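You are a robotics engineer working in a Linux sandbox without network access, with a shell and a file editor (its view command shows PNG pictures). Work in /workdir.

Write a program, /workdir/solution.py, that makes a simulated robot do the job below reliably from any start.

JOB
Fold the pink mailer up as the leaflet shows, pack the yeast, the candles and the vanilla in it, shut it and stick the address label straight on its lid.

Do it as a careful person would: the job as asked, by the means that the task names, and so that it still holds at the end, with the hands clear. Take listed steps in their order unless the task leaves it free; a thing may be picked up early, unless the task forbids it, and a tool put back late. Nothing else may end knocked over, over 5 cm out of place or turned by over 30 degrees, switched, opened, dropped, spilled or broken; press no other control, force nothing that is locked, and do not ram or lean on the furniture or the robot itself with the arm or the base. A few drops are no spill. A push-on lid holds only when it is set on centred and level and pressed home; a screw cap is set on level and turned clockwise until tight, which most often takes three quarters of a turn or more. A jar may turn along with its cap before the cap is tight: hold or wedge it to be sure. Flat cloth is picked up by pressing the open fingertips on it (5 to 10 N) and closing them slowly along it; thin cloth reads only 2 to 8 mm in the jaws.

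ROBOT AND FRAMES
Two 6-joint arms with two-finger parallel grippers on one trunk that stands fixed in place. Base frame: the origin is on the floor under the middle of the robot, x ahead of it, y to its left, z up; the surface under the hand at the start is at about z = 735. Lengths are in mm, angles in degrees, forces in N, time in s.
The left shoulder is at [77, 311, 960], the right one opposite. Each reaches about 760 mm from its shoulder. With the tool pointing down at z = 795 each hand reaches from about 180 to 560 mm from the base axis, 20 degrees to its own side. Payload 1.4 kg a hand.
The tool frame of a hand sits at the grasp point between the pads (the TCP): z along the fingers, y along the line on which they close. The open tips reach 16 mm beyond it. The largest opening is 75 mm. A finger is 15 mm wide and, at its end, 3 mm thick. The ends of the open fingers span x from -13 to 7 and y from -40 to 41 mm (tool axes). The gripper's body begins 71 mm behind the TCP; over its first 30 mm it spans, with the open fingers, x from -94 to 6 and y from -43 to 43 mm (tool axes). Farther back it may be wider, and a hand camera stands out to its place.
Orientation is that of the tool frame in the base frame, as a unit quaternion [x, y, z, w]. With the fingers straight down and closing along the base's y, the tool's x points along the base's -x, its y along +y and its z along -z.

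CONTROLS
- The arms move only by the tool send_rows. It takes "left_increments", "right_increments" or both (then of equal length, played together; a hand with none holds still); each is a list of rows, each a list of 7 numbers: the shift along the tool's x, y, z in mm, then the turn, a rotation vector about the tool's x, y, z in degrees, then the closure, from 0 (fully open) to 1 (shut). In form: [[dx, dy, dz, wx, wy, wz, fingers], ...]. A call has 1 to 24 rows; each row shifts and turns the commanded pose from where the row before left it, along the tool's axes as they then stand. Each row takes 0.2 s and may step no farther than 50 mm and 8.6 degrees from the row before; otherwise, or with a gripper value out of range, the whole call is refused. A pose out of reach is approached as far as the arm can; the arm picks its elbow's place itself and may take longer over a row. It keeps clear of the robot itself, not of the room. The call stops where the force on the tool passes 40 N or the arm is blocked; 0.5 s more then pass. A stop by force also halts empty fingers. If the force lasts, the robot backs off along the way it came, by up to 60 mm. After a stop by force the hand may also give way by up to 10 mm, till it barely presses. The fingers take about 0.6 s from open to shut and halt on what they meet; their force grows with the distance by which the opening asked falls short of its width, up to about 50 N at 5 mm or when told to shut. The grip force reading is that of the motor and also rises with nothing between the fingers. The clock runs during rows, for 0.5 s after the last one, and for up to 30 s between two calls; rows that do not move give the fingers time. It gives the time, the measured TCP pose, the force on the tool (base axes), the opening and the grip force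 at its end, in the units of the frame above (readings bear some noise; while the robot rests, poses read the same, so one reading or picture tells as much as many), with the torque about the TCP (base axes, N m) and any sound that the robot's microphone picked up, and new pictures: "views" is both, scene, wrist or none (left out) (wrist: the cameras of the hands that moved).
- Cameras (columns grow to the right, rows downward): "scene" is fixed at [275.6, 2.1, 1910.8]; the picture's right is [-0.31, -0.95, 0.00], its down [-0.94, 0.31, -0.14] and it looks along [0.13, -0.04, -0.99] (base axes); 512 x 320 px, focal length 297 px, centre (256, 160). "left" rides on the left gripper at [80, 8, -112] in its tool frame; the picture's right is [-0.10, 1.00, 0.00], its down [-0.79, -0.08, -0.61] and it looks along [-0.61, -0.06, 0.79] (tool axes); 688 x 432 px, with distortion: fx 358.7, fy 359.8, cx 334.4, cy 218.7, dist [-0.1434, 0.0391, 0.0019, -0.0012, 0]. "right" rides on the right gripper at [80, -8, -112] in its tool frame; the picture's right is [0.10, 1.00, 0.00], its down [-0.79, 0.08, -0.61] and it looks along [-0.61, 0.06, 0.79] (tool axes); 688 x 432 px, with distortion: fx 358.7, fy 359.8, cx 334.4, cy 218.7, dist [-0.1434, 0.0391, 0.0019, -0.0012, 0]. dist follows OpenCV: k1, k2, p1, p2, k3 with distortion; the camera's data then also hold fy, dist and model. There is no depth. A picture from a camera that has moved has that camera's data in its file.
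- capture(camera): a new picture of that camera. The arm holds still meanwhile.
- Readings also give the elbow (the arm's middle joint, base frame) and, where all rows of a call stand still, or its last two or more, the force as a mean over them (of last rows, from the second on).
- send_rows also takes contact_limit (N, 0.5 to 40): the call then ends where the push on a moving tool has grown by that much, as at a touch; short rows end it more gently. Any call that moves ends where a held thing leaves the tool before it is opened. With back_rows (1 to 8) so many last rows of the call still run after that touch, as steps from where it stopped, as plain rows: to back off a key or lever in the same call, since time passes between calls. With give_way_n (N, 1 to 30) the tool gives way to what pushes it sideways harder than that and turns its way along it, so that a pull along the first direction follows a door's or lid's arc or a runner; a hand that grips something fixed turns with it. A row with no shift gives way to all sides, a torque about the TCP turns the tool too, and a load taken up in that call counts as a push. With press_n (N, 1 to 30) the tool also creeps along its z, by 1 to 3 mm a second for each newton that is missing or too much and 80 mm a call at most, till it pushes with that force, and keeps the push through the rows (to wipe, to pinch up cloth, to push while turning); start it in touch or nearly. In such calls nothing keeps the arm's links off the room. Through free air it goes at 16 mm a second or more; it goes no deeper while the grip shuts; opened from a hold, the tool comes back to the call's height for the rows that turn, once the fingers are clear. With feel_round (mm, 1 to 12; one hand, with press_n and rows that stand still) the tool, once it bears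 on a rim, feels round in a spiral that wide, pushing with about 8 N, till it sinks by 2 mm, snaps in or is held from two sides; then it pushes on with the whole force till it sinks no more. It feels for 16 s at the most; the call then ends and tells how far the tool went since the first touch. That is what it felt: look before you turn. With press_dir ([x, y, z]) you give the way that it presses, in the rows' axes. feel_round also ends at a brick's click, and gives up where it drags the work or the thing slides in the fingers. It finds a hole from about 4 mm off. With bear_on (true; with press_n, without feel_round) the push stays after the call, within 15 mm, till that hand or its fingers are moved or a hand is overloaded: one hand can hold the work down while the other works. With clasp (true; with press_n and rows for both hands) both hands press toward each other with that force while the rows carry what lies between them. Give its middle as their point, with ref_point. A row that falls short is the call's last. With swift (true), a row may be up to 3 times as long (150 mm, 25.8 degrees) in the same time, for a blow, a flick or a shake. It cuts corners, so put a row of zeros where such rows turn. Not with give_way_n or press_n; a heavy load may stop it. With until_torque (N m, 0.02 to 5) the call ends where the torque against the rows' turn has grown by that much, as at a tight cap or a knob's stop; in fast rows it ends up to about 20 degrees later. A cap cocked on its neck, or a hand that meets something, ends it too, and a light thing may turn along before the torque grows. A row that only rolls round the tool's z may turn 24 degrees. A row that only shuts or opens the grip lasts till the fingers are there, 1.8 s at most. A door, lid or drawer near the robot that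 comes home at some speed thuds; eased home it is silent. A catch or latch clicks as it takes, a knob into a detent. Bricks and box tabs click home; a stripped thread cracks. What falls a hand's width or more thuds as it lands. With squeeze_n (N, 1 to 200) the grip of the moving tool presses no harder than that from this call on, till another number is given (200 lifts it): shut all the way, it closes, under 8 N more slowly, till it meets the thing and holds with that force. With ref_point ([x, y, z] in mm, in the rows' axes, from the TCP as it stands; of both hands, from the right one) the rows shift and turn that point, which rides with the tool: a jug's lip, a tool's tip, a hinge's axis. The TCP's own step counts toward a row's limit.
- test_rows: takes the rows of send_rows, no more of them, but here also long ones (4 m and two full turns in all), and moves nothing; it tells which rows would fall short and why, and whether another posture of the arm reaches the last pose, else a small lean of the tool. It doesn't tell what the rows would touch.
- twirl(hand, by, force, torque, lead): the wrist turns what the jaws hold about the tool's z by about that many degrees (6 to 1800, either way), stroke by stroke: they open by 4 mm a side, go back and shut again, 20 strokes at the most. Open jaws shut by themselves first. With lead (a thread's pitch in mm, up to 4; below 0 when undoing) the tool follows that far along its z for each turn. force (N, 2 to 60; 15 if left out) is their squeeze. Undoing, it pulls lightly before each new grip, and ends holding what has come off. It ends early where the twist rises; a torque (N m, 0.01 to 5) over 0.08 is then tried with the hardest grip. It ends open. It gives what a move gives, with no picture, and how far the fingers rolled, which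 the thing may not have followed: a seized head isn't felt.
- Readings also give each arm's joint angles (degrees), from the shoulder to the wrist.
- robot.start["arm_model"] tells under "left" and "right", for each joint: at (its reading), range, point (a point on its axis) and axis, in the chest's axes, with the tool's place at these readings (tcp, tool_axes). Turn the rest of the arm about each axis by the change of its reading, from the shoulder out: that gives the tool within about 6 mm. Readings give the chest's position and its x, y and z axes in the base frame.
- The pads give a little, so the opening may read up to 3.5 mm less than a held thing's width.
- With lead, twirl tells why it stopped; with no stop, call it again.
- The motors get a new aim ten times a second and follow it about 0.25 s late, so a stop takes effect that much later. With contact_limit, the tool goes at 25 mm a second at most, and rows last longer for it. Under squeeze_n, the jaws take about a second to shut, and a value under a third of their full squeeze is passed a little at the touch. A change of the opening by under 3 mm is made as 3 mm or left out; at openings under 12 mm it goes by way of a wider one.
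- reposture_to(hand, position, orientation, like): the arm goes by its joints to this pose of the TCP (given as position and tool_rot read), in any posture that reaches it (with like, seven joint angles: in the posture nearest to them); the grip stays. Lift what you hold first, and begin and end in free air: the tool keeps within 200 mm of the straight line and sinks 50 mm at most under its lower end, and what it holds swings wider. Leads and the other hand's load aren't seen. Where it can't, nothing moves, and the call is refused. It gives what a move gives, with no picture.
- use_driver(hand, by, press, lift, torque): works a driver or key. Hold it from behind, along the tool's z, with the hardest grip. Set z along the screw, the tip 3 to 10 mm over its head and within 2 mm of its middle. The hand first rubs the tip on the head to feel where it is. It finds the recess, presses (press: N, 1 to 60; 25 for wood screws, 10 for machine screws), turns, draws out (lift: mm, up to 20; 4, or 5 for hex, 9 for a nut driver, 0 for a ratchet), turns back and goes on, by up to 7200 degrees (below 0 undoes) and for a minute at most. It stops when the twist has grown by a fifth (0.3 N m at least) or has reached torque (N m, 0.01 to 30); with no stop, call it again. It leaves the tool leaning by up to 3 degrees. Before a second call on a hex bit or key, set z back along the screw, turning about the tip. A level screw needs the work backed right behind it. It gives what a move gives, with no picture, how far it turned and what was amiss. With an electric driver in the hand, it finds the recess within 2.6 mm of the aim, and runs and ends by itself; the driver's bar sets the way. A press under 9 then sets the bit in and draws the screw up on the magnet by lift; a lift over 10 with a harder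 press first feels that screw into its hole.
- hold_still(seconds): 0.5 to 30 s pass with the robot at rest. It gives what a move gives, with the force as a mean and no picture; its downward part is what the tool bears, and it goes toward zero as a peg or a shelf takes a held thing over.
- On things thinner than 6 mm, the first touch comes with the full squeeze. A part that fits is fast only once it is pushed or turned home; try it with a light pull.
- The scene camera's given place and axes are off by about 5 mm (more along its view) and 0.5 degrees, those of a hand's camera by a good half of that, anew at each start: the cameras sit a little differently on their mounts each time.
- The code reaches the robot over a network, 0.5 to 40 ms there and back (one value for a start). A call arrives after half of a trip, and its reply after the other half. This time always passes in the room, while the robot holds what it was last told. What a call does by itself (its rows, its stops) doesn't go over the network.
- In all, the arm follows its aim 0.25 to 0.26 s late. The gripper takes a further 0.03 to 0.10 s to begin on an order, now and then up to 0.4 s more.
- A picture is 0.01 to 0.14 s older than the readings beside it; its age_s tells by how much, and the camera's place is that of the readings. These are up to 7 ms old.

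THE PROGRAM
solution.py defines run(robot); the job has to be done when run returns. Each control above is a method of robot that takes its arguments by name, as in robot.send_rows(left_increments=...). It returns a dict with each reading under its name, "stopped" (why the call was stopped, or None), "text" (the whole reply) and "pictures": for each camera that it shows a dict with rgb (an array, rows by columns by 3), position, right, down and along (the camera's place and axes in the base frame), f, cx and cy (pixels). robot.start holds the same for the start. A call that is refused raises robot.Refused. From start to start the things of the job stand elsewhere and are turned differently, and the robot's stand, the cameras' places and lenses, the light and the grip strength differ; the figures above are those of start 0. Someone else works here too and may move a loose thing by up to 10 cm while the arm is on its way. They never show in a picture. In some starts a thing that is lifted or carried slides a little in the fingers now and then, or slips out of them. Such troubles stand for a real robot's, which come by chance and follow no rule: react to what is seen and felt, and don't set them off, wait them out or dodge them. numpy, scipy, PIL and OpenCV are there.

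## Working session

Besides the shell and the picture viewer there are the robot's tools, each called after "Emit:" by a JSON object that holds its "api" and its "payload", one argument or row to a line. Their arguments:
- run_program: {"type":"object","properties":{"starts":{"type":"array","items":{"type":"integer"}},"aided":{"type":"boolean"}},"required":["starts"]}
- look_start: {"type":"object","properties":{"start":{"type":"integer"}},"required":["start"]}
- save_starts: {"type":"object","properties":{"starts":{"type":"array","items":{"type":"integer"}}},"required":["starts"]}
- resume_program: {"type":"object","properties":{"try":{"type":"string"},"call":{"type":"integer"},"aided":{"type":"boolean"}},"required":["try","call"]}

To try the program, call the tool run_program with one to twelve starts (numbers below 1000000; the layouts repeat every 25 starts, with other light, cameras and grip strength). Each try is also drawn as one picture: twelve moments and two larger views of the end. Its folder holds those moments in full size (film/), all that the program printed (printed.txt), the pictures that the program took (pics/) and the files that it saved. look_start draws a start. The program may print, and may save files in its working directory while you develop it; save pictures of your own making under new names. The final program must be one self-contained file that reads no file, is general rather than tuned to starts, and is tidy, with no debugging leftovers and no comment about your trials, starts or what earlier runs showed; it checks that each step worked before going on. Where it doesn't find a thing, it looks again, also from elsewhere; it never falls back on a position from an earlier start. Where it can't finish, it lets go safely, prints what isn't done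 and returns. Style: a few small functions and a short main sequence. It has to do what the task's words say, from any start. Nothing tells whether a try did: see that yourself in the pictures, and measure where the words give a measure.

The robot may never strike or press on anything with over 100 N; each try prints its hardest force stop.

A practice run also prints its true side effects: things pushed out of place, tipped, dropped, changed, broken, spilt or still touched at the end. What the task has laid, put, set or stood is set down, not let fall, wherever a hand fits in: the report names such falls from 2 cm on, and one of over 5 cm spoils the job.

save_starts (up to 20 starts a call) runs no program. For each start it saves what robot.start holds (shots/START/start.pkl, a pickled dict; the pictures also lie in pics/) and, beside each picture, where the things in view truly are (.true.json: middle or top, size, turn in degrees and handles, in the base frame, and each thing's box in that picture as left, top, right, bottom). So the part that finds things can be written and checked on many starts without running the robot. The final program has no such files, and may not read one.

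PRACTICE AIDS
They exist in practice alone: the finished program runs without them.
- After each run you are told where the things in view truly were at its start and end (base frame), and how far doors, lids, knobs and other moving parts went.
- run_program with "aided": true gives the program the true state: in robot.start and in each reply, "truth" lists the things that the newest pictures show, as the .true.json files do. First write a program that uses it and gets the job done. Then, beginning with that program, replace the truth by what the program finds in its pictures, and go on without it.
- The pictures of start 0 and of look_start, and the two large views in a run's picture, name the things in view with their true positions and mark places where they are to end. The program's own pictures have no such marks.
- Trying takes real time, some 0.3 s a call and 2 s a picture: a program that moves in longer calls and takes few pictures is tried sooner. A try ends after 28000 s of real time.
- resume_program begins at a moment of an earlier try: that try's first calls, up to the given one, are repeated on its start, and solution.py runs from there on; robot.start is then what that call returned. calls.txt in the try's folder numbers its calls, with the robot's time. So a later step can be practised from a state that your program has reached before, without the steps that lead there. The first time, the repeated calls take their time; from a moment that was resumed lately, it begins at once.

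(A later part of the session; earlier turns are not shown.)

View /workdir/tmp/all.png

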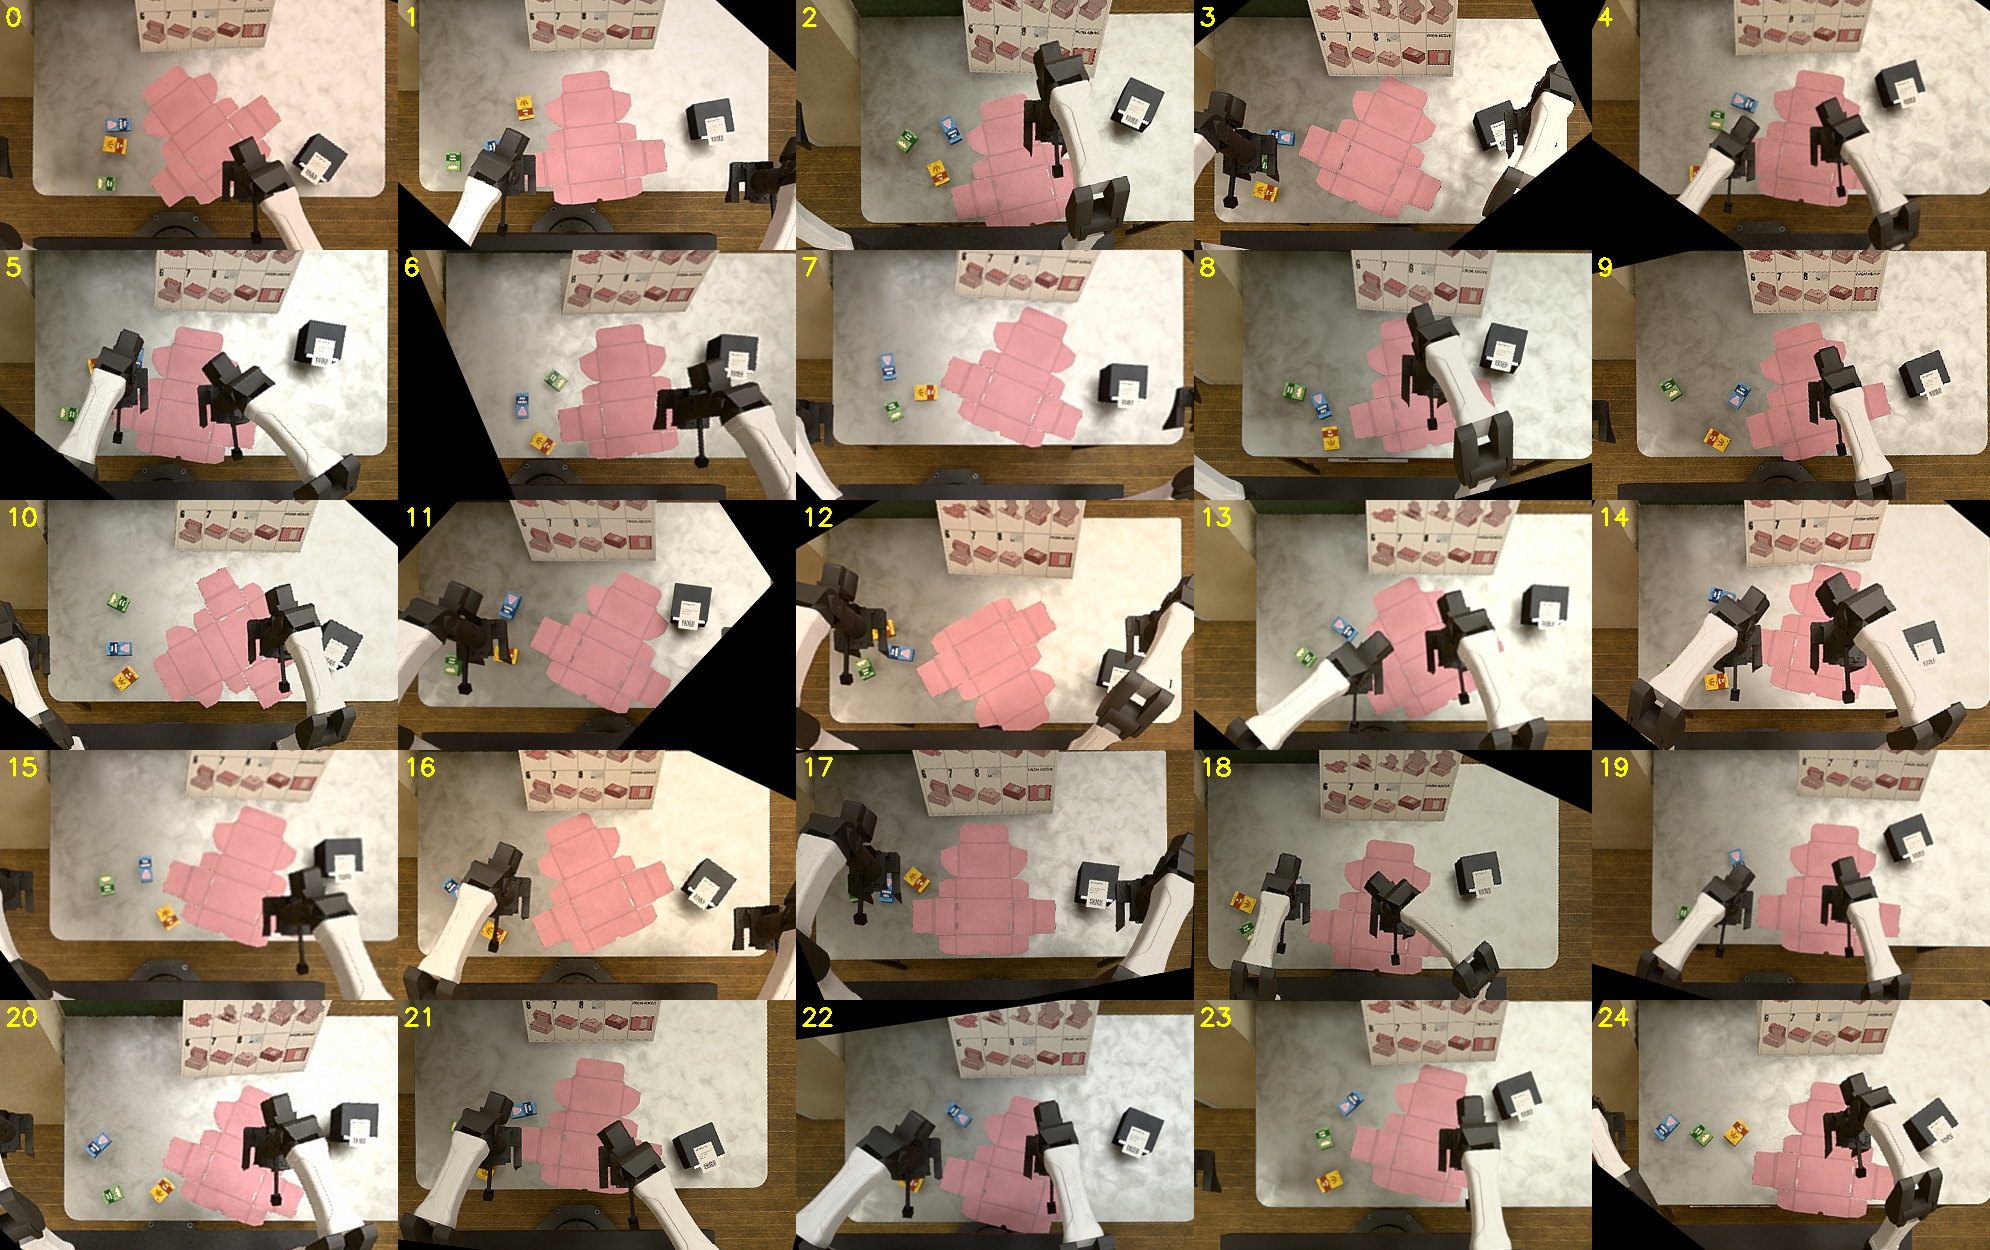

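```bash
cd /workdir; python3 - <<'E'
import json,pickle,numpy as np
T={}
for c in ['scene','right','left']:
    for t in json.load(open(f'shots/17/pics/000_{c}.true.json'))['things']: T[t['name']]=t
for n,t in T.items(): print(n,{k:v for k,v in t.items() if k not in('name','box')})
import glob
for f in glob.glob('/workdir/shots/*/pics/*.true.json'):
    th={t['name']:t for t in json.load(open(f))['things']}
    if 'pink mailer lid' in th:
        m=th['pink mailer']; a=np.radians(m['yaw']+90); R=np.array([[np.cos(a),np.sin(a)],[-np.sin(a),np.cos(a)]])
        print(f)
        for n,t in th.items():
            if 'pivot' in t: print('  ',n,'c',(R@(np.array(t['centre'][:2])-m['centre'][:2])).round(0),'p',(R@(np.array(t['pivot'][:2])-m['centre'][:2])).round(0),t['pivot'][2],(R@t['axis'][:2]).round(2),[(R@(np.array(h[:2])-m['centre'][:2])).round(0) for h in t.get('handles',[])],t['shut_open'],t['now'])
s=pickle.load(open('shots/17/start.pkl','rb')); print(s['text'])
E
```

```text
pink mailer {'centre': [386.0, -38.0, 736.0], 'size': [196.0, 123.0, 3.0], 'yaw': -91.0, 'tilt': 0, 'foot_top_z': [735.0, 738.0]}
yeast {'centre': [507.0, 184.0, 745.0], 'size': [50.0, 75.0, 20.0], 'yaw': 140.0, 'tilt': 0, 'foot_top_z': [735.0, 755.0]}
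pink mailer inside {'top': [390.0, -38.0, 738.0], 'size': [152.0, 96.0], 'yaw': -91.0}
candles {'centre': [479.0, 285.0, 744.0], 'size': [42.0, 85.0, 18.0], 'yaw': 82.0, 'tilt': 0, 'foot_top_z': [735.0, 753.0]}
vanilla {'centre': [474.0, 392.0, 744.0], 'size': [46.0, 66.0, 18.0], 'yaw': 102.0, 'tilt': 0, 'foot_top_z': [735.0, 753.0]}
address label {'centre': [432.0, -404.0, 810.0], 'size': [60.0, 85.0, 0.0], 'yaw': -98.0, 'tilt': 0, 'foot_top_z': [809.0, 811.0]}
pink mailer left inner wall {'centre': [389.0, 170.0, 736.0], 'handles': [[389.0, 196.0, 736.0]], 'moves': 'turns', 'axis': [1.0, -0.01, 0.0], 'pivot': [388.0, 136.0, 736.0], 'now': 0.0, 'shut_open': [90.0, 0.0]}
pink mailer left wall top {'centre': [388.0, 133.0, 736.0], 'moves': 'turns', 'axis': [1.0, -0.01, 0.0], 'pivot': [388.0, 129.0, 736.0], 'now': 0.0, 'shut_open': [90.0, 0.0]}
pink mailer left outer wall {'centre': [388.0, 95.0, 736.0], 'moves': 'turns', 'axis': [1.0, -0.01, 0.0], 'pivot': [387.0, 60.0, 736.0], 'now': 0.0, 'shut_open': [90.0, 0.0]}
pink mailer left front ear {'centre': [293.0, 86.0, 736.0], 'handles': [[297.0, 107.0, 736.0]], 'moves': 'turns', 'axis': [1.0, -0.01, 0.0], 'pivot': [290.0, 58.0, 736.0], 'now': -0.0, 'shut_open': [90.0, 0.0]}
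pink mailer left back ear {'centre': [482.0, 83.0, 736.0], 'handles': [[478.0, 105.0, 736.0]], 'moves': 'turns', 'axis': [1.0, -0.01, 0.0], 'pivot': [484.0, 55.0, 736.0], 'now': 0.0, 'shut_open': [90.0, 0.0]}
label feeder {'centre': [472.0, -409.0, 772.0], 'size': [120.0, 118.0, 75.0], 'yaw': -98.0, 'tilt': 0, 'foot_top_z': [735.0, 810.0]}
pink mailer left lid wing {'centre': [578.0, 72.0, 736.0], 'handles': [[591.0, 98.0, 736.0]], 'moves': 'turns', 'axis': [1.0, -0.01, 0.0], 'pivot': [576.0, 46.0, 736.0], 'now': 0.0, 'shut_open': [90.0, 0.0]}
pink mailer front wall {'centre': [290.0, -37.0, 736.0], 'moves': 'turns', 'axis': [0.01, 1.0, 0.0], 'pivot': [324.0, -37.0, 736.0], 'now': 0.0, 'shut_open': [90.0, 0.0]}
pink mailer back wall {'centre': [482.0, -40.0, 736.0], 'moves': 'turns', 'axis': [-0.01, -1.0, 0.0], 'pivot': [447.0, -39.0, 736.0], 'now': -0.0, 'shut_open': [90.0, 0.0]}
pink mailer right inner wall {'centre': [383.0, -246.0, 736.0], 'handles': [[382.0, -273.0, 736.0]], 'moves': 'turns', 'axis': [-1.0, 0.01, 0.0], 'pivot': [383.0, -212.0, 736.0], 'now': 0.0, 'shut_open': [90.0, 0.0]}
/workdir/shots/2/pics/000_scene.true.json
   pink mailer right outer wall c [   0. -132.] p [ -0. -98.] 736.0 [-0.99  0.  ] [] [90.0, 0.0] 0.0
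   pink mailer back wall c [97.  0.] p [62.  0.] 736.0 [-0.   -0.99] [] [90.0, 0.0] -0.0
   pink mailer right back ear c [  95. -122.] p [ 97. -95.] 736.0 [-0.99  0.  ] [array([  91., -144.])] [90.0, 0.0] 0.0
   pink mailer front wall c [-95.   0.] p [-62.  -0.] 736.0 [0.   0.99] [] [90.0, 0.0] 0.0
   pink mailer right wall top c [   1. -171.] p [   0. -167.] 736.0 [-0.99  0.  ] [] [90.0, 0.0] 0.0
   pink mailer right front ear c [ -94. -123.] p [-97. -95.] 736.0 [-0.99  0.  ] [array([ -91., -144.])] [90.0, 0.0] -0.0
   pink mailer right inner wall c [   0. -208.] p [  -0. -173.] 736.0 [-0.99  0.  ] [array([   0., -234.])] [90.0, 0.0] 0.0
   pink mailer left outer wall c [  0. 133.] p [ 0. 98.] 736.0 [ 0.99 -0.  ] [] [90.0, 0.0] 0.0
   pink mailer lid c [191.   0.] p [131.   0.] 736.0 [-0.   -0.99] [] [90.0, 0.0] -0.0
   pink mailer right lid wing c [ 191. -113.] p [189. -87.] 736.0 [-0.99  0.  ] [array([ 204., -139.])] [90.0, 0.0] 0.0
/workdir/shots/2/pics/000_right.true.json
   pink mailer right outer wall c [   0. -132.] p [ -0. -98.] 736.0 [-0.99  0.  ] [] [90.0, 0.0] 0.0
   pink mailer back wall c [97.  0.] p [62.  0.] 736.0 [-0.   -0.99] [] [90.0, 0.0] -0.0
   pink mailer right back ear c [  95. -122.] p [ 97. -95.] 736.0 [-0.99  0.  ] [array([  91., -144.])] [90.0, 0.0] 0.0
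   pink mailer front wall c [-95.   0.] p [-62.  -0.] 736.0 [0.   0.99] [] [90.0, 0.0] 0.0
   pink mailer right wall top c [   1. -171.] p [   0. -167.] 736.0 [-0.99  0.  ] [] [90.0, 0.0] 0.0
   pink mailer right front ear c [ -94. -123.] p [-97. -95.] 736.0 [-0.99  0.  ] [array([ -91., -144.])] [90.0, 0.0] -0.0
   pink mailer right inner wall c [   0. -208.] p [  -0. -173.] 736.0 [-0.99  0.  ] [array([   0., -234.])] [90.0, 0.0] 0.0
   pink mailer left outer wall c [  0. 133.] p [ 0. 98.] 736.0 [ 0.99 -0.  ] [] [90.0, 0.0] 0.0
   pink mailer lid c [191.   0.] p [131.   0.] 736.0 [-0.   -0.99] [] [90.0, 0.0] -0.0
   pink mailer right lid wing c [ 191. -113.] p [189. -87.] 736.0 [-0.99  0.  ] [array([ 204., -139.])] [90.0, 0.0] 0.0
/workdir/shots/2/pics/000_left.true.json
   pink mailer right outer wall c [   0. -132.] p [ -0. -98.] 736.0 [-0.99  0.  ] [] [90.0, 0.0] 0.0
   pink mailer back wall c [97.  0.] p [62.  0.] 736.0 [-0.   -0.99] [] [90.0, 0.0] -0.0
   pink mailer right back ear c [  95. -122.] p [ 97. -95.] 736.0 [-0.99  0.  ] [array([  91., -144.])] [90.0, 0.0] 0.0
   pink mailer front wall c [-95.   0.] p [-62.  -0.] 736.0 [0.   0.99] [] [90.0, 0.0] 0.0
   pink mailer right wall top c [   1. -171.] p [   0. -167.] 736.0 [-0.99  0.  ] [] [90.0, 0.0] 0.0
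   pink mailer right front ear c [ -94. -123.] p [-97. -95.] 736.0 [-0.99  0.  ] [array([ -91., -144.])] [90.0, 0.0] -0.0
   pink mailer right inner wall c [   0. -208.] p [  -0. -173.] 736.0 [-0.99  0.  ] [array([   0., -234.])] [90.0, 0.0] 0.0
   pink mailer left outer wall c [  0. 133.] p [ 0. 98.] 736.0 [ 0.99 -0.  ] [] [90.0, 0.0] 0.0
   pink mailer lid c [191.   0.] p [131.   0.] 736.0 [-0.   -0.99] [] [90.0, 0.0] -0.0
   pink mailer right lid wing c [ 191. -113.] p [189. -87.] 736.0 [-0.99  0.  ] [array([ 204., -139.])] [90.0, 0.0] 0.0
/workdir/shots/24/pics/000_scene.true.json
   pink mailer back wall c [96.  1.] p [61.  0.] 736.0 [ 0. -1.] [] [90.0, 0.0] -0.0
   pink mailer front wall c [-96.  -1.] p [-61.  -0.] 736.0 [-0.  1.] [] [90.0, 0.0] 0.0
   pink mailer left outer wall c [ -0. 133.] p [-1. 99.] 736.0 [1. 0.] [] [90.0, 0.0] 0.0
   pink mailer left back ear c [ 94. 123.] p [96. 95.] 736.0 [1. 0.] [array([ 90., 145.])] [90.0, 0.0] 0.0
   pink mailer right outer wall c [   0. -133.] p [ -0. -98.] 736.0 [-1. -0.] [] [90.0, 0.0] 0.0
   pink mailer left front ear c [-96. 122.] p [-97.  95.] 736.0 [1. 0.] [array([-91., 144.])] [90.0, 0.0] -0.0
   pink mailer left wall top c [ -1. 171.] p [ -0. 167.] 736.0 [1. 0.] [] [90.0, 0.0] 0.0
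   pink mailer right back ear c [  95. -122.] p [ 97. -95.] 736.0 [-1. -0.] [array([  91., -144.])] [90.0, 0.0] 0.0
   pink mailer right front ear c [ -95. -122.] p [-96. -95.] 736.0 [-1. -0.] [array([ -90., -145.])] [90.0, 0.0] -0.0
   pink mailer lid c [190.   1.] p [130.   1.] 736.0 [ 0. -1.] [] [90.0, 0.0] -0.0
/workdir/shots/24/pics/000_right.true.json
   pink mailer back wall c [96.  1.] p [61.  0.] 736.0 [ 0. -1.] [] [90.0, 0.0] -0.0
   pink mailer front wall c [-96.  -1.] p [-61.  -0.] 736.0 [-0.  1.] [] [90.0, 0.0] 0.0
   pink mailer left outer wall c [ -0. 133.] p [-1. 99.] 736.0 [1. 0.] [] [90.0, 0.0] 0.0
   pink mailer left back ear c [ 94. 123.] p [96. 95.] 736.0 [1. 0.] [array([ 90., 145.])] [90.0, 0.0] 0.0
   pink mailer right outer wall c [   0. -133.] p [ -0. -98.] 736.0 [-1. -0.] [] [90.0, 0.0] 0.0
   pink mailer left front ear c [-96. 122.] p [-97.  95.] 736.0 [1. 0.] [array([-91., 144.])] [90.0, 0.0] -0.0
   pink mailer left wall top c [ -1. 171.] p [ -0. 167.] 736.0 [1. 0.] [] [90.0, 0.0] 0.0
   pink mailer right back ear c [  95. -122.] p [ 97. -95.] 736.0 [-1. -0.] [array([  91., -144.])] [90.0, 0.0] 0.0
   pink mailer right front ear c [ -95. -122.] p [-96. -95.] 736.0 [-1. -0.] [array([ -90., -145.])] [90.0, 0.0] -0.0
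   pink mailer lid c [190.   1.] p [130.   1.] 736.0 [ 0. -1.] [] [90.0, 0.0] -0.0
/workdir/shots/24/pics/000_left.true.json
   pink mailer back wall c [96.  1.] p [61.  0.] 736.0 [ 0. -1.] [] [90.0, 0.0] -0.0
   pink mailer front wall c [-96.  -1.] p [-61.  -0.] 736.0 [-0.  1.] [] [90.0, 0.0] 0.0
   pink mailer left outer wall c [ -0. 133.] p [-1. 99.] 736.0 [1. 0.] [] [90.0, 0.0] 0.0
   pink mailer left back ear c [ 94. 123.] p [96. 95.] 736.0 [1. 0.] [array([ 90., 145.])] [90.0, 0.0] 0.0
   pink mailer right outer wall c [   0. -133.] p [ -0. -98.] 736.0 [-1. -0.] [] [90.0, 0.0] 0.0
   pink mailer left front ear c [-96. 122.] p [-97.  95.] 736.0 [1. 0.] [array([-91., 144.])] [90.0, 0.0] -0.0
   pink mailer left wall top c [ -1. 171.] p [ -0. 167.] 736.0 [1. 0.] [] [90.0, 0.0] 0.0
   pink mailer right back ear c [  95. -122.] p [ 97. -95.] 736.0 [-1. -0.] [array([  91., -144.])] [90.0, 0.0] 0.0
   pink mailer right front ear c [ -95. -122.] p [-96. -95.] 736.0 [-1. -0.] [array([ -90., -145.])] [90.0, 0.0] -0.0
   pink mailer lid c [190.   1.] p [130.   1.] 736.0 [ 0. -1.] [] [90.0, 0.0] -0.0
/workdir/shots/10/pics/000_scene.true.json
   pink mailer left back ear c [ 94. 122.] p [97. 95.] 736.0 [1. 0.] [array([ 90., 144.])] [90.0, 0.0] 0.0
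   pink mailer left outer wall c [ -1. 133.] p [-0. 98.] 736.0 [1. 0.] [] [90.0, 0.0] 0.0
   pink mailer left wall top c [ -1. 170.] p [ -1. 167.] 736.0 [1. 0.] [] [90.0, 0.0] 0.0
   pink mailer left inner wall c [ -1. 208.] p [ -1. 174.] 736.0 [1. 0.] [array([ -1., 234.])] [90.0, 0.0] 0.0
   pink mailer back wall c [96. -0.] p [61.  0.] 736.0 [ 0. -1.] [] [90.0, 0.0] -0.0
   pink mailer left lid wing c [190. 113.] p [188.  88.] 736.0 [1. 0.] [array([202., 139.])] [90.0, 0.0] 0.0
   pink mailer left front ear c [-95. 122.] p [-97.  94.] 736.0 [1. 0.] [array([-91., 144.])] [90.0, 0.0] -0.0
   pink mailer lid c [191.   1.] p [130.  -0.] 736.0 [ 0. -1.] [] [90.0, 0.0] -0.0
   pink mailer front wall c [-96.  -1.] p [-62.  -1.] 736.0 [-0.  1.] [] [90.0, 0.0] 0.0
   pink mailer right back ear c [  96. -122.] p [ 97. -95.] 736.0 [-1. -0.] [array([  92., -145.])] [90.0, 0.0] 0.0
/workdir/shots/10/pics/000_right.true.json
   pink mailer left back ear c [ 94. 122.] p [97. 95.] 736.0 [1. 0.] [array([ 90., 144.])] [90.0, 0.0] 0.0
   pink mailer left outer wall c [ -1. 133.] p [-0. 98.] 736.0 [1. 0.] [] [90.0, 0.0] 0.0
   pink mailer left wall top c [ -1. 170.] p [ -1. 167.] 736.0 [1. 0.] [] [90.0, 0.0] 0.0
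   pink mailer left inner wall c [ -1. 208.] p [ -1. 174.] 736.0 [1. 0.] [array([ -1., 234.])] [90.0, 0.0] 0.0
   pink mailer back wall c [96. -0.] p [61.  0.] 736.0 [ 0. -1.] [] [90.0, 0.0] -0.0
   pink mailer left lid wing c [190. 113.] p [188.  88.] 736.0 [1. 0.] [array([202., 139.])] [90.0, 0.0] 0.0
   pink mailer left front ear c [-95. 122.] p [-97.  94.] 736.0 [1. 0.] [array([-91., 144.])] [90.0, 0.0] -0.0
   pink mailer lid c [191.   1.] p [130.  -0.] 736.0 [ 0. -1.] [] [90.0, 0.0] -0.0
   pink mailer front wall c [-96.  -1.] p [-62.  -1.] 736.0 [-0.  1.] [] [90.0, 0.0] 0.0
   pink mailer right back ear c [  96. -122.] p [ 97. -95.] 736.0 [-1. -0.] [array([  92., -145.])] [90.0, 0.0] 0.0
/workdir/shots/10/pics/000_left.true.json
   pink mailer left back ear c [ 94. 122.] p [97. 95.] 736.0 [1. 0.] [array([ 90., 144.])] [90.0, 0.0] 0.0
   pink mailer left outer wall c [ -1. 133.] p [-0. 98.] 736.0 [1. 0.] [] [90.0, 0.0] 0.0
   pink mailer left wall top c [ -1. 170.] p [ -1. 167.] 736.0 [1. 0.] [] [90.0, 0.0] 0.0
   pink mailer left inner wall c [ -1. 208.] p [ -1. 174.] 736.0 [1. 0.] [array([ -1., 234.])] [90.0, 0.0] 0.0
   pink mailer back wall c [96. -0.] p [61.  0.] 736.0 [ 0. -1.] [] [90.0, 0.0] -0.0
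   pink mailer left lid wing c [190. 113.] p [188.  88.] 736.0 [1. 0.] [array([202., 139.])] [90.0, 0.0] 0.0
   pink mailer left front ear c [-95. 122.] p [-97.  94.] 736.0 [1. 0.] [array([-91., 144.])] [90.0, 0.0] -0.0
   pink mailer lid c [191.   1.] p [130.  -0.] 736.0 [ 0. -1.] [] [90.0, 0.0] -0.0
   pink mailer front wall c [-96.  -1.] p [-62.  -1.] 736.0 [-0.  1.] [] [90.0, 0.0] 0.0
   pink mailer right back ear c [  96. -122.] p [ 97. -95.] 736.0 [-1. -0.] [array([  92., -145.])] [90.0, 0.0] 0.0
/workdir/shots/16/pics/000_scene.true.json
   pink mailer left inner wall c [ -1. 209.] p [ -1. 175.] 736.0 [1. 0.] [array([ -1., 235.])] [90.0, 0.0] 0.0
   pink mailer left wall top c [ -0. 171.] p [ -1. 168.] 736.0 [1. 0.] [] [90.0, 0.0] 0.0
   pink mailer left outer wall c [ -1. 134.] p [-1. 99.] 736.0 [1. 0.] [] [90.0, 0.0] 0.0
   pink mailer left back ear c [ 94. 123.] p [96. 96.] 736.0 [1. 0.] [array([ 90., 145.])] [90.0, 0.0] 0.0
   pink mailer left lid wing c [191. 114.] p [188.  88.] 736.0 [1. 0.] [array([202., 140.])] [90.0, 0.0] 0.0
   pink mailer left front ear c [-95. 123.] p [-98.  95.] 736.0 [1. 0.] [array([-91., 145.])] [90.0, 0.0] -0.0
   pink mailer back wall c [96.  1.] p [62.  1.] 736.0 [ 0. -1.] [] [90.0, 0.0] -0.0
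   pink mailer right front ear c [ -95. -122.] p [-97. -95.] 736.0 [-1. -0.] [array([ -90., -144.])] [90.0, 0.0] -0.0
   pink mailer lid c [190.   1.] p [131.   1.] 736.0 [ 0. -1.] [] [90.0, 0.0] -0.0
/workdir/shots/16/pics/000_right.true.json
   pink mailer left inner wall c [ -1. 209.] p [ -1. 175.] 736.0 [1. 0.] [array([ -1., 235.])] [90.0, 0.0] 0.0
   pink mailer left wall top c [ -0. 171.] p [ -1. 168.] 736.0 [1. 0.] [] [90.0, 0.0] 0.0
   pink mailer left outer wall c [ -1. 134.] p [-1. 99.] 736.0 [1. 0.] [] [90.0, 0.0] 0.0
   pink mailer left back ear c [ 94. 123.] p [96. 96.] 736.0 [1. 0.] [array([ 90., 145.])] [90.0, 0.0] 0.0
   pink mailer left lid wing c [191. 114.] p [188.  88.] 736.0 [1. 0.] [array([202., 140.])] [90.0, 0.0] 0.0
   pink mailer left front ear c [-95. 123.] p [-98.  95.] 736.0 [1. 0.] [array([-91., 145.])] [90.0, 0.0] -0.0
   pink mailer back wall c [96.  1.] p [62.  1.] 736.0 [ 0. -1.] [] [90.0, 0.0] -0.0
   pink mailer right front ear c [ -95. -122.] p [-97. -95.] 736.0 [-1. -0.] [array([ -90., -144.])] [90.0, 0.0] -0.0
   pink mailer lid c [190.   1.] p [131.   1.] 736.0 [ 0. -1.] [] [90.0, 0.0] -0.0
/workdir/shots/16/pics/000_left.true.json
   pink mailer left inner wall c [ -1. 209.] p [ -1. 175.] 736.0 [1. 0.] [array([ -1., 235.])] [90.0, 0.0] 0.0
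   pink mailer left wall top c [ -0. 171.] p [ -1. 168.] 736.0 [1. 0.] [] [90.0, 0.0] 0.0
   pink mailer left outer wall c [ -1. 134.] p [-1. 99.] 736.0 [1. 0.] [] [90.0, 0.0] 0.0
   pink mailer left back ear c [ 94. 123.] p [96. 96.] 736.0 [1. 0.] [array([ 90., 145.])] [90.0, 0.0] 0.0
   pink mailer left lid wing c [191. 114.] p [188.  88.] 736.0 [1. 0.] [array([202., 140.])] [90.0, 0.0] 0.0
   pink mailer left front ear c [-95. 123.] p [-98.  95.] 736.0 [1. 0.] [array([-91., 145.])] [90.0, 0.0] -0.0
   pink mailer back wall c [96.  1.] p [62.  1.] 736.0 [ 0. -1.] [] [90.0, 0.0] -0.0
   pink mailer right front ear c [ -95. -122.] p [-97. -95.] 736.0 [-1. -0.] [array([ -90., -144.])] [90.0, 0.0] -0.0
   pink mailer lid c [190.   1.] p [131.   1.] 736.0 [ 0. -1.] [] [90.0, 0.0] -0.0
time_s: 0.0
left_position: [374.2, 203.7, 951.7]
left_tool_rot: [0.0, 1.0, -0.008, 0.004]
left_wrist_force: [0.5, 0.6, 0.2]
left_torque: [-0.03, -0.02, 0.0]
left_gripper_width: 75.1
left_grasp_force: 0.0
left_joint angles: [14.7, 21.3, 0.0, 85.5, 72.5, 89.3, 14.7]
left_elbow: [171.9, 269.9, 1206.1]
right_position: [279.7, -438.3, 1009.1]
right_tool_rot: [0.003, 1.0, -0.004, -0.001]
right_wrist_force: [0.1, 0.2, -0.1]
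right_torque: [0.02, -0.03, 0.01]
right_gripper_width: 75.1
right_grasp_force: 0.1
right_joint angles: [-27.5, 5.8, 0.0, 91.9, 82.2, 90.4, -27.2]
right_elbow: [100.9, -322.1, 1222.8]
chest position: [-0.1, 0.1, 959.9]
chest axes: [[1.0, 0.0, 0.0], [0.0, 1.0, 0.0], [0.0, 0.0, 1.0]]
```

```bash
cd /workdir; mkdir -p dev; cat > dev/lib0.py <<'E'
import numpy as np, cv2, math
from scipy.spatial.transform import Rotation as Rot, Slerp
np.set_printoptions(precision=1, suppress=True, linewidth=200)
def unit(v):
    v=np.asarray(v,float); return v/np.linalg.norm(v)
def frame(z,y=None,x=None):
    z=unit(z)
    if y is not None:
        y=unit(np.asarray(y,float)-z*np.dot(z,y)); x=np.cross(y,z)
    else:
        x=unit(np.asarray(x,float)-z*np.dot(z,x)); y=np.cross(z,x)
    return np.stack([x,y,z],1)
def rz(a): return Rot.from_euler('z',a,degrees=True).as_matrix()
def ry(a): return Rot.from_euler('y',a,degrees=True).as_matrix()
def rx(a): return Rot.from_euler('x',a,degrees=True).as_matrix()
DOWN=frame([0,0,-1],[0,1,0])
class Bot:
    def __init__(s,robot):
        s.r=robot; s.last=robot.start
        s.cmd={h:s.pose(h) for h in('left','right')}
        s.grip={'left':0.,'right':0.}
    def pose(s,h):
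        return np.array(s.last[h+'_position'],float),Rot.from_quat(s.last[h+'_tool_rot']).as_matrix()
    def rows(s,h,p,R,n,g):
        p0,R0=s.cmd[h]; rv=Rot.from_matrix(R0.T@R).as_rotvec(); out=[]
        for i in range(n):
            Ri=R0@Rot.from_rotvec(rv*i/n).as_matrix()
            out.append([*map(float,Ri.T@(p-p0)/n),*map(float,np.degrees(rv)/n),g])
        return out
    def go(s,h,p,R=None,g=None,step=40,**k):
        p=np.array(p,float); p0,R0=s.cmd[h]
        R=R0 if R is None else R
        if g is not None: s.grip[h]=g
        n=max(1,math.ceil(np.linalg.norm(p-p0)/step),math.ceil(np.degrees(Rot.from_matrix(R0.T@R).magnitude())/8))
        rows=s.rows(h,p,R,n,s.grip[h])
        for i in range(0,n,24):
            s.last=s.r.send_rows(**{h+'_increments':rows[i:i+24]},**k)
            if s.last['stopped']: break
        s.cmd[h]=(p,R)
        pm,Rm=s.pose(h)
        print(h,'cmd',p,'err',pm-p,np.degrees(Rot.from_matrix(Rm@R.T).as_rotvec()),'F',s.last[h+'_wrist_force'],'J',s.last[h+'_joint angles'],s.last['stopped'])
        return s.last
E
cat > dev/e1.py <<'E'
def run(robot):
    b=Bot(robot)
    b.go('left',[380,200,1050])
    print(b.last['text'])
    for i in range(3): b.go('left',[380,200,1050])
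    R=rz(-20)@ry(-65)@DOWN
    b.go('left',[560,80,980],R); robot.capture(camera='left')
    b.go('left',[600,40,900],R); robot.capture(camera='left')
    b.go('left',[620,40,1000],R); robot.capture(camera='left')
    b.go('left',[380,300,1000],DOWN)
    R=rz(20)@ry(-65)@DOWN
    b.go('right',[560,-160,980],R); robot.capture(camera='right')
    b.go('right',[600,-140,900],R); robot.capture(camera='right')
    b.go('right',[620,-140,1000],R); robot.capture(camera='right')
    b.go('right',[450,-40,960],ry(-25)@DOWN); robot.capture(camera='right')
    b.go('right',[620,-40,930],ry(-25)@DOWN); robot.capture(camera='right')
    b.go('right',[450,-400,920],ry(-25)@DOWN); robot.capture(camera='right')
    b.go('right',[350,-300,900],rz(-45)@ry(-45)@DOWN); r=robot.capture(camera='right')
    print(r.keys() if hasattr(r,'keys') else r)
    print([a for a in dir(robot) if not a.startswith('_')])
E
cat dev/lib0.py dev/e1.py > solution.py
```

```text
(no output)
```

Emit:
{"api": "run_program", "payload": {
  "starts": [17],
  "aided": true
}}

```text
start 17: the program ran to its end; ended at 23 s after 25 calls; force stops 0; side effects: none; picture: runs/004_start17/film.png
truly, at the start (base frame, mm): pink mailer middle [386.0, -38.0, 736.0], turned -91.0 degrees; yeast middle [507.0, 184.0, 745.0], turned 140.0 degrees; pink mailer inside top [390.0, -38.0, 738.0], turned -91.0 degrees; candles middle [479.0, 285.0, 744.0], turned 82.0 degrees; vanilla middle [474.0, 392.0, 744.0], turned 102.0 degrees; address label middle [432.0, -404.0, 810.0], turned -98.0 degrees; pink mailer left inner wall middle [389.0, 170.0, 736.0], turned to 0.0 degrees (shut 90.0, open 0.0); pink mailer left wall top middle [388.0, 133.0, 736.0], turned to 0.0 degrees (shut 90.0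, open 0.0); pink mailer left outer wall middle [388.0, 95.0, 736.0], turned to 0.0 degrees (shut 90.0, open 0.0); pink mailer left front ear middle [293.0, 86.0, 736.0], turned to -0.0 degrees (shut 90.0, open 0.0); pink mailer left back ear middle [482.0, 83.0, 736.0], turned to 0.0 degrees (shut 90.0, open 0.0); label feeder middle [472.0, -409.0, 772.0], turned -98.0 degrees; pink mailer left lid wing middle [578.0, 72.0, 736.0], turned to 0.0 degrees (shut 90.0, open 0.0); pink mailer front wall middle [290.0, -37.0, 736.0], turned to 0.0 degrees (shut 90.0, open 0.0); pink mailer back wall middle [482.0, -40.0, 736.0], turned to -0.0 degrees (shut 90.0, open 0.0); pink mailer right inner wall middle [383.0, -246.0, 736.0], turned to 0.0 degrees (shut 90.0, open 0.0)
truly, at the end (base frame, mm): pink mailer middle [386.0, -38.0, 736.0], turned -91.0 degrees; yeast middle [507.0, 184.0, 745.0], turned 140.0 degrees; pink mailer inside top [390.0, -38.0, 738.0], turned -91.0 degrees; candles middle [479.0, 285.0, 744.0], turned 82.0 degrees; vanilla middle [474.0, 392.0, 744.0], turned 102.0 degrees; address label middle [432.0, -404.0, 810.0], turned -98.0 degrees; pink mailer right inner wall middle [383.0, -246.0, 736.0], turned to 0.0 degrees (shut 90.0, open 0.0); pink mailer right front ear middle [289.0, -159.0, 736.0], turned to -0.0 degrees (shut 90.0, open 0.0); pink mailer right wall top middle [383.0, -209.0, 736.0], turned to 0.0 degrees (shut 90.0, open 0.0); pink mailer right outer wall middle [384.0, -171.0, 736.0], turned to 0.0 degrees (shut 90.0, open 0.0); pink mailer left inner wall middle [389.0, 170.0, 736.0], turned to 0.0 degrees (shut 90.0, open 0.0); label feeder middle [472.0, -409.0, 772.0], turned -98.0 degrees; pink mailer left wall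 top middle [388.0, 133.0, 736.0], turned to 0.0 degrees (shut 90.0, open 0.0); pink mailer left outer wall middle [388.0, 95.0, 736.0], turned to 0.0 degrees (shut 90.0, open 0.0); pink mailer right back ear middle [479.0, -162.0, 736.0], turned to 0.0 degrees (shut 90.0, open 0.0); pink mailer front wall middle [290.0, -37.0, 736.0], turned to 0.0 degrees (shut 90.0, open 0.0)
truly, parts that move: pink mailer left inner wall turns from 90 (shut) to 0 (open) degrees: 0 at the start, 0 to 0 on the way, 0 at the end; pink mailer left wall top turns from 90 (shut) to 0 (open) degrees: 0 at the start, 0 to 0 on the way, 0 at the end; pink mailer left outer wall turns from 90 (shut) to 0 (open) degrees: 0 at the start, 0 to 0 on the way, 0 at the end; pink mailer left front ear turns from 90 (shut) to 0 (open) degrees: -0 at the start, -0 to -0 on the way, -0 at the end; pink mailer left back ear turns from 90 (shut) to 0 (open) degrees: 0 at the start, 0 to 0 on the way, 0 at the end; pink mailer left lid wing turns from 90 (shut) to 0 (open) degrees: 0 at the start, 0 to 0 on the way, 0 at the end; pink mailer front wall turns from 90 (shut) to 0 (open) degrees: 0 at the start, 0 to 0 on the way, 0 at the end; pink mailer back wall turns from 90 (shut) to 0 (open) degrees: -0 at the start, -0 to -0 on the way, -0 at the end
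0 degrees)
right_position: [279.7, -438.3, 1009.1]
right_tool_rot: [0.003, 1.0, -0.004, -0.001]
right_wrist_force: [0.6, 0.5, -0.8]
right_torque: [-0.01, 0.03, -0.01]
right_gripper_width: 75.1
right_grasp_force: 0.0
right_joint angles: [-27.5, 5.8, 0.0, 91.9, 82.2, 90.4, -27.2]
right_elbow: [100.9, -322.1, 1222.8]
left joints allow a turn about the tool's z of: [140.0, -100.0]
chest position: [-0.1, 0.1, 959.9]
chest axes: [[1.0, 0.0, 0.0], [0.0, 1.0, 0.0], [0.0, 0.0, 1.0]]
left cmd [ 380.  200. 1050.] err [ -1.1   2.4 -32.5] [-0.2 -1.1  0. ] F [-1.6, 1.0, -1.3] J [14.7, 22.8, 0.0, 68.2, 87.2, 89.3, 14.7] None
left cmd [ 380.  200. 1050.] err [ -1.1   2.4 -32.5] [-0.2 -1.1  0. ] F [-2.3, 1.2, -1.2] J [14.7, 22.8, 0.0, 68.2, 87.2, 89.3, 14.7] None
left cmd [ 380.  200. 1050.] err [ -1.1   2.4 -32.5] [-0.2 -1.1  0. ] F [-1.6, 0.7, -1.0] J [14.7, 22.8, 0.0, 68.2, 87.2, 89.3, 14.7] None
left cmd [560.  80. 980.] err [  0.1   2.7 -26.4] [-0.6 -1.   0.5] F [1.0, -0.8, 1.7] J [24.7, 21.9, 0.0, 108.6, -16.6, 94.6, 2.3] None
left cmd [600.  40. 900.] err [ -3.    2.  -29.5] [ 0.  -0.4 -0.3] F [-3.3, 2.3, 0.4] J [27.2, 40.9, 0.0, 99.0, -25.1, 96.4, 2.7] None
left cmd [ 620.   40. 1000.] err [ -4.4  -3.4 -46.7] [ 0.4  0.3 -0.1] F [-1.4, 1.1, -0.3] J [26.8, 36.5, 0.0, 84.7, -5.6, 96.2, 2.6] None
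left cmd [ 380.  300. 1000.] err [ -5.   -2.1 -36.6] [-0.2 -0.2  0.2] F [0.9, -1.0, -1.0] J [0.2, 19.1, 0.0, 86.0, 74.8, 89.8, 0.5] None
right cmd [ 560. -160.  980.] err [-1.3 -1.9  3.4] [ 0.1 -0.   0.4] F [-0.7, -0.5, 1.2] J [13.8, 14.0, 0.0, 111.0, -9.9, 84.0, -2.7] None
right cmd [ 600. -140.  900.] err [-2.7 -1.2  0.3] [-0.1  0.4  0.7] F [-2.3, -0.7, 0.7] J [15.2, 30.8, 0.0, 107.6, -22.9, 85.0, -2.4] None
right cmd [ 620. -140. 1000.] err [ -0.8   0.9 -12.1] [-0.2  0.8  0.4] F [-2.5, -0.1, -1.2] J [14.7, 27.2, 0.0, 90.8, -2.2, 84.8, -2.4] None
right cmd [450. -40. 960.] err [-0.6 -0.9  2.9] [ 0.5 -0.5  0.3] F [-2.8, -1.4, -0.9] J [35.7, 32.4, 0.0, 67.3, 58.8, 104.0, 32.8] None
right cmd [620. -40. 930.] err [-85.3  -0.6  20.5] [ 0.1 -1.1 -0.3] F [-0.3, -0.7, 0.1] J [30.4, 61.7, 0.0, 18.2, 77.3, 103.0, 28.2] None
right cmd [ 450. -400.  920.] err [-83.1  -4.   15.4] [-0.5 -0.3 -0.5] F [2.2, 0.0, 0.3] J [-20.4, -0.7, 0.0, 116.2, 40.3, 82.0, -18.3] None
right cmd [ 350. -300.  900.] err [-83.2   2.5  16.6] [ 0.7 -0.6  0.5] F [-0.3, -2.0, 0.1] J [23.1, -31.7, 0.0, 147.0, 43.0, 130.4, 59.9] None
dict_keys(['stopped', 'text', 'taken', 'truth', 'pictures'])
['Refused', 'start']
```

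```bash
cd /workdir; ls runs/004_start17 runs/004_start17/pics | head -70; head -5 runs/004_start17/calls.txt; head -30 runs/004_start17/printed.txt | cut -c1-300
```

```text
runs/004_start17:
calls.txt
film
film.png
pics
printed.txt
solution.py

runs/004_start17/pics:
000_left.json
000_left.png
000_right.json
000_right.png
000_scene.json
000_scene.png
007_left.json
007_left.png
009_left.json
009_left.png
011_left.json
011_left.png
015_right.json
015_right.png
017_right.json
017_right.png
019_right.json
019_right.png
021_right.json
021_right.png
024_right.json
024_right.png
026_right.json
026_right.png
028_right.json
028_right.png
1 1.2 s send_rows
2 1.9 s send_rows
3 2.6 s send_rows
4 3.4 s send_rows
5 5.7 s send_rows
left cmd [ 380.  200. 1050.] err [ -1.1   2.4 -32.5] [-0.3 -1.   0. ] F [-2.3, 0.5, -1.0] J [14.7, 22.8, 0.0, 68.2, 87.2, 89.3, 14.7] None
time_s: 1.2
left_position: [378.9, 202.4, 1017.5]
left_tool_rot: [0.0, 1.0, -0.011, 0.013]
left_wrist_force: [-2.3, 0.5, -1.0]
left_torque: [0.0, -0.05, 0.03]
left_gripper_width: 75.1
left_grasp_force: 0.1
left_joint angles: [14.7, 22.8, 0.0, 68.2, 87.2, 89.3, 14.7]
left_elbow: [178.1, 268.8, 1203.1]
left hand out of reach, approached as far as the arm can: row 3 (row 3: joint 4 at its end (1 is at the shoulder); short by 35.0 mm and 0.0 degrees)
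right_position: [279.7, -438.3, 1009.1]
right_tool_rot: [0.003, 1.0, -0.004, -0.001]
right_wrist_force: [0.6, 0.5, -0.8]
right_torque: [-0.01, 0.03, -0.01]
right_gripper_width: 75.1
right_grasp_force: 0.0
right_joint angles: [-27.5, 5.8, 0.0, 91.9, 82.2, 90.4, -27.2]
right_elbow: [100.9, -322.1, 1222.8]
left joints allow a turn about the tool's z of: [140.0, -100.0]
chest position: [-0.1, 0.1, 959.9]
chest axes: [[1.0, 0.0, 0.0], [0.0, 1.0, 0.0], [0.0, 0.0, 1.0]]
left cmd [ 380.  200. 1050.] err [ -1.1   2.4 -32.5] [-0.2 -1.1  0. ] F [-1.6, 1.0, -1.3] J [14.7, 22.8, 0.0, 68.2, 87.2, 89.3, 14.7] None
left cmd [ 380.  200. 1050.] err [ -1.1   2.4 -32.5] [-0.2 -1.1  0. ] F [-2.3, 1.2, -1.2] J [14.7, 22.8, 0.0, 68.2, 87.2, 89.3, 14.7] None
left cmd [ 380.  200. 1050.] err [ -1.1   2.4 -32.5] [-0.2 -1.1  0. ] F [-1.6, 0.7, -1.0] J [14.7, 22.8, 0.0, 68.2, 87.2, 89.3, 14.7] None
left cmd [560.  80. 980.] err [  0.1   2.7 -26.4] [-0.6 -1.   0.5] F [1.0, -0.8, 1.7] J [24.7, 21.9, 0.0, 108.6, -16.6, 94.6, 2.3] None
left cmd [600.  40. 900.] err [ -3.    2.  -29.5] [ 0.  -0.4 -0.3] F [-3.3, 2.3, 0.4] J [27.2, 40.9, 0.0, 99.0, -25.1, 96.4, 2.7] None
left cmd [ 620.   40. 1000.] err [ -4.4  -3.4 -46.7] [ 0.4  0.3 -0.1] F [-1.4, 1.1, -0.3] J [26.8, 36.5, 0.0, 84.7, -5.6, 96.2, 2.6] None
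left cmd [ 380.  300. 1000.] err [ -5.   -2.1 -36.6] [-0.2 -0.2  0.2] F [0.9, -1.0, -1.0] J [0.2, 19.1, 0.0, 86.0, 74.8, 89.8, 0.5] None
right cmd [ 560. -160.  980.] err [-1.3 -1.9  3.4] [ 0.1 -0.   0.4] F [-0.7, -0.5, 1.2] J [13.8, 14.0, 0.0, 111.0, -9.9, 84.0, -2.7] None
```

View /workdir/runs/004_start17/film.png

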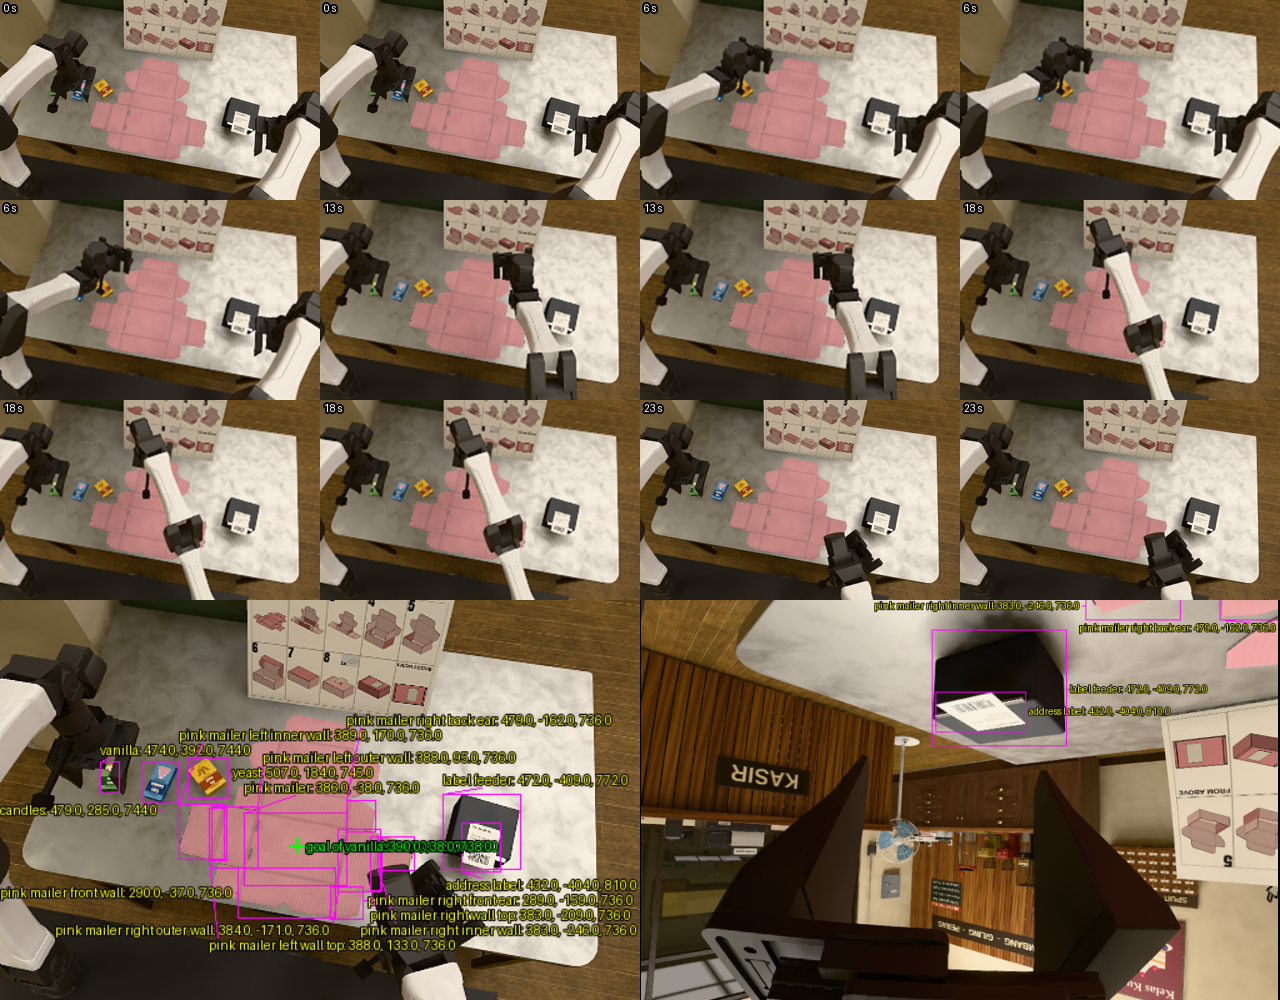

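```bash
cd /workdir; python3 - <<'E'
import cv2,numpy as np
d='runs/004_start17/pics/'
ims=[cv2.imread(d+n+'.png')[::-1,::-1] for n in ['007_left','009_left','011_left','015_right','017_right','019_right']]
cv2.imwrite('tmp/a.png',np.vstack([np.hstack(ims[:3]),np.hstack(ims[3:])]))
E
```

```text
(no output)
```

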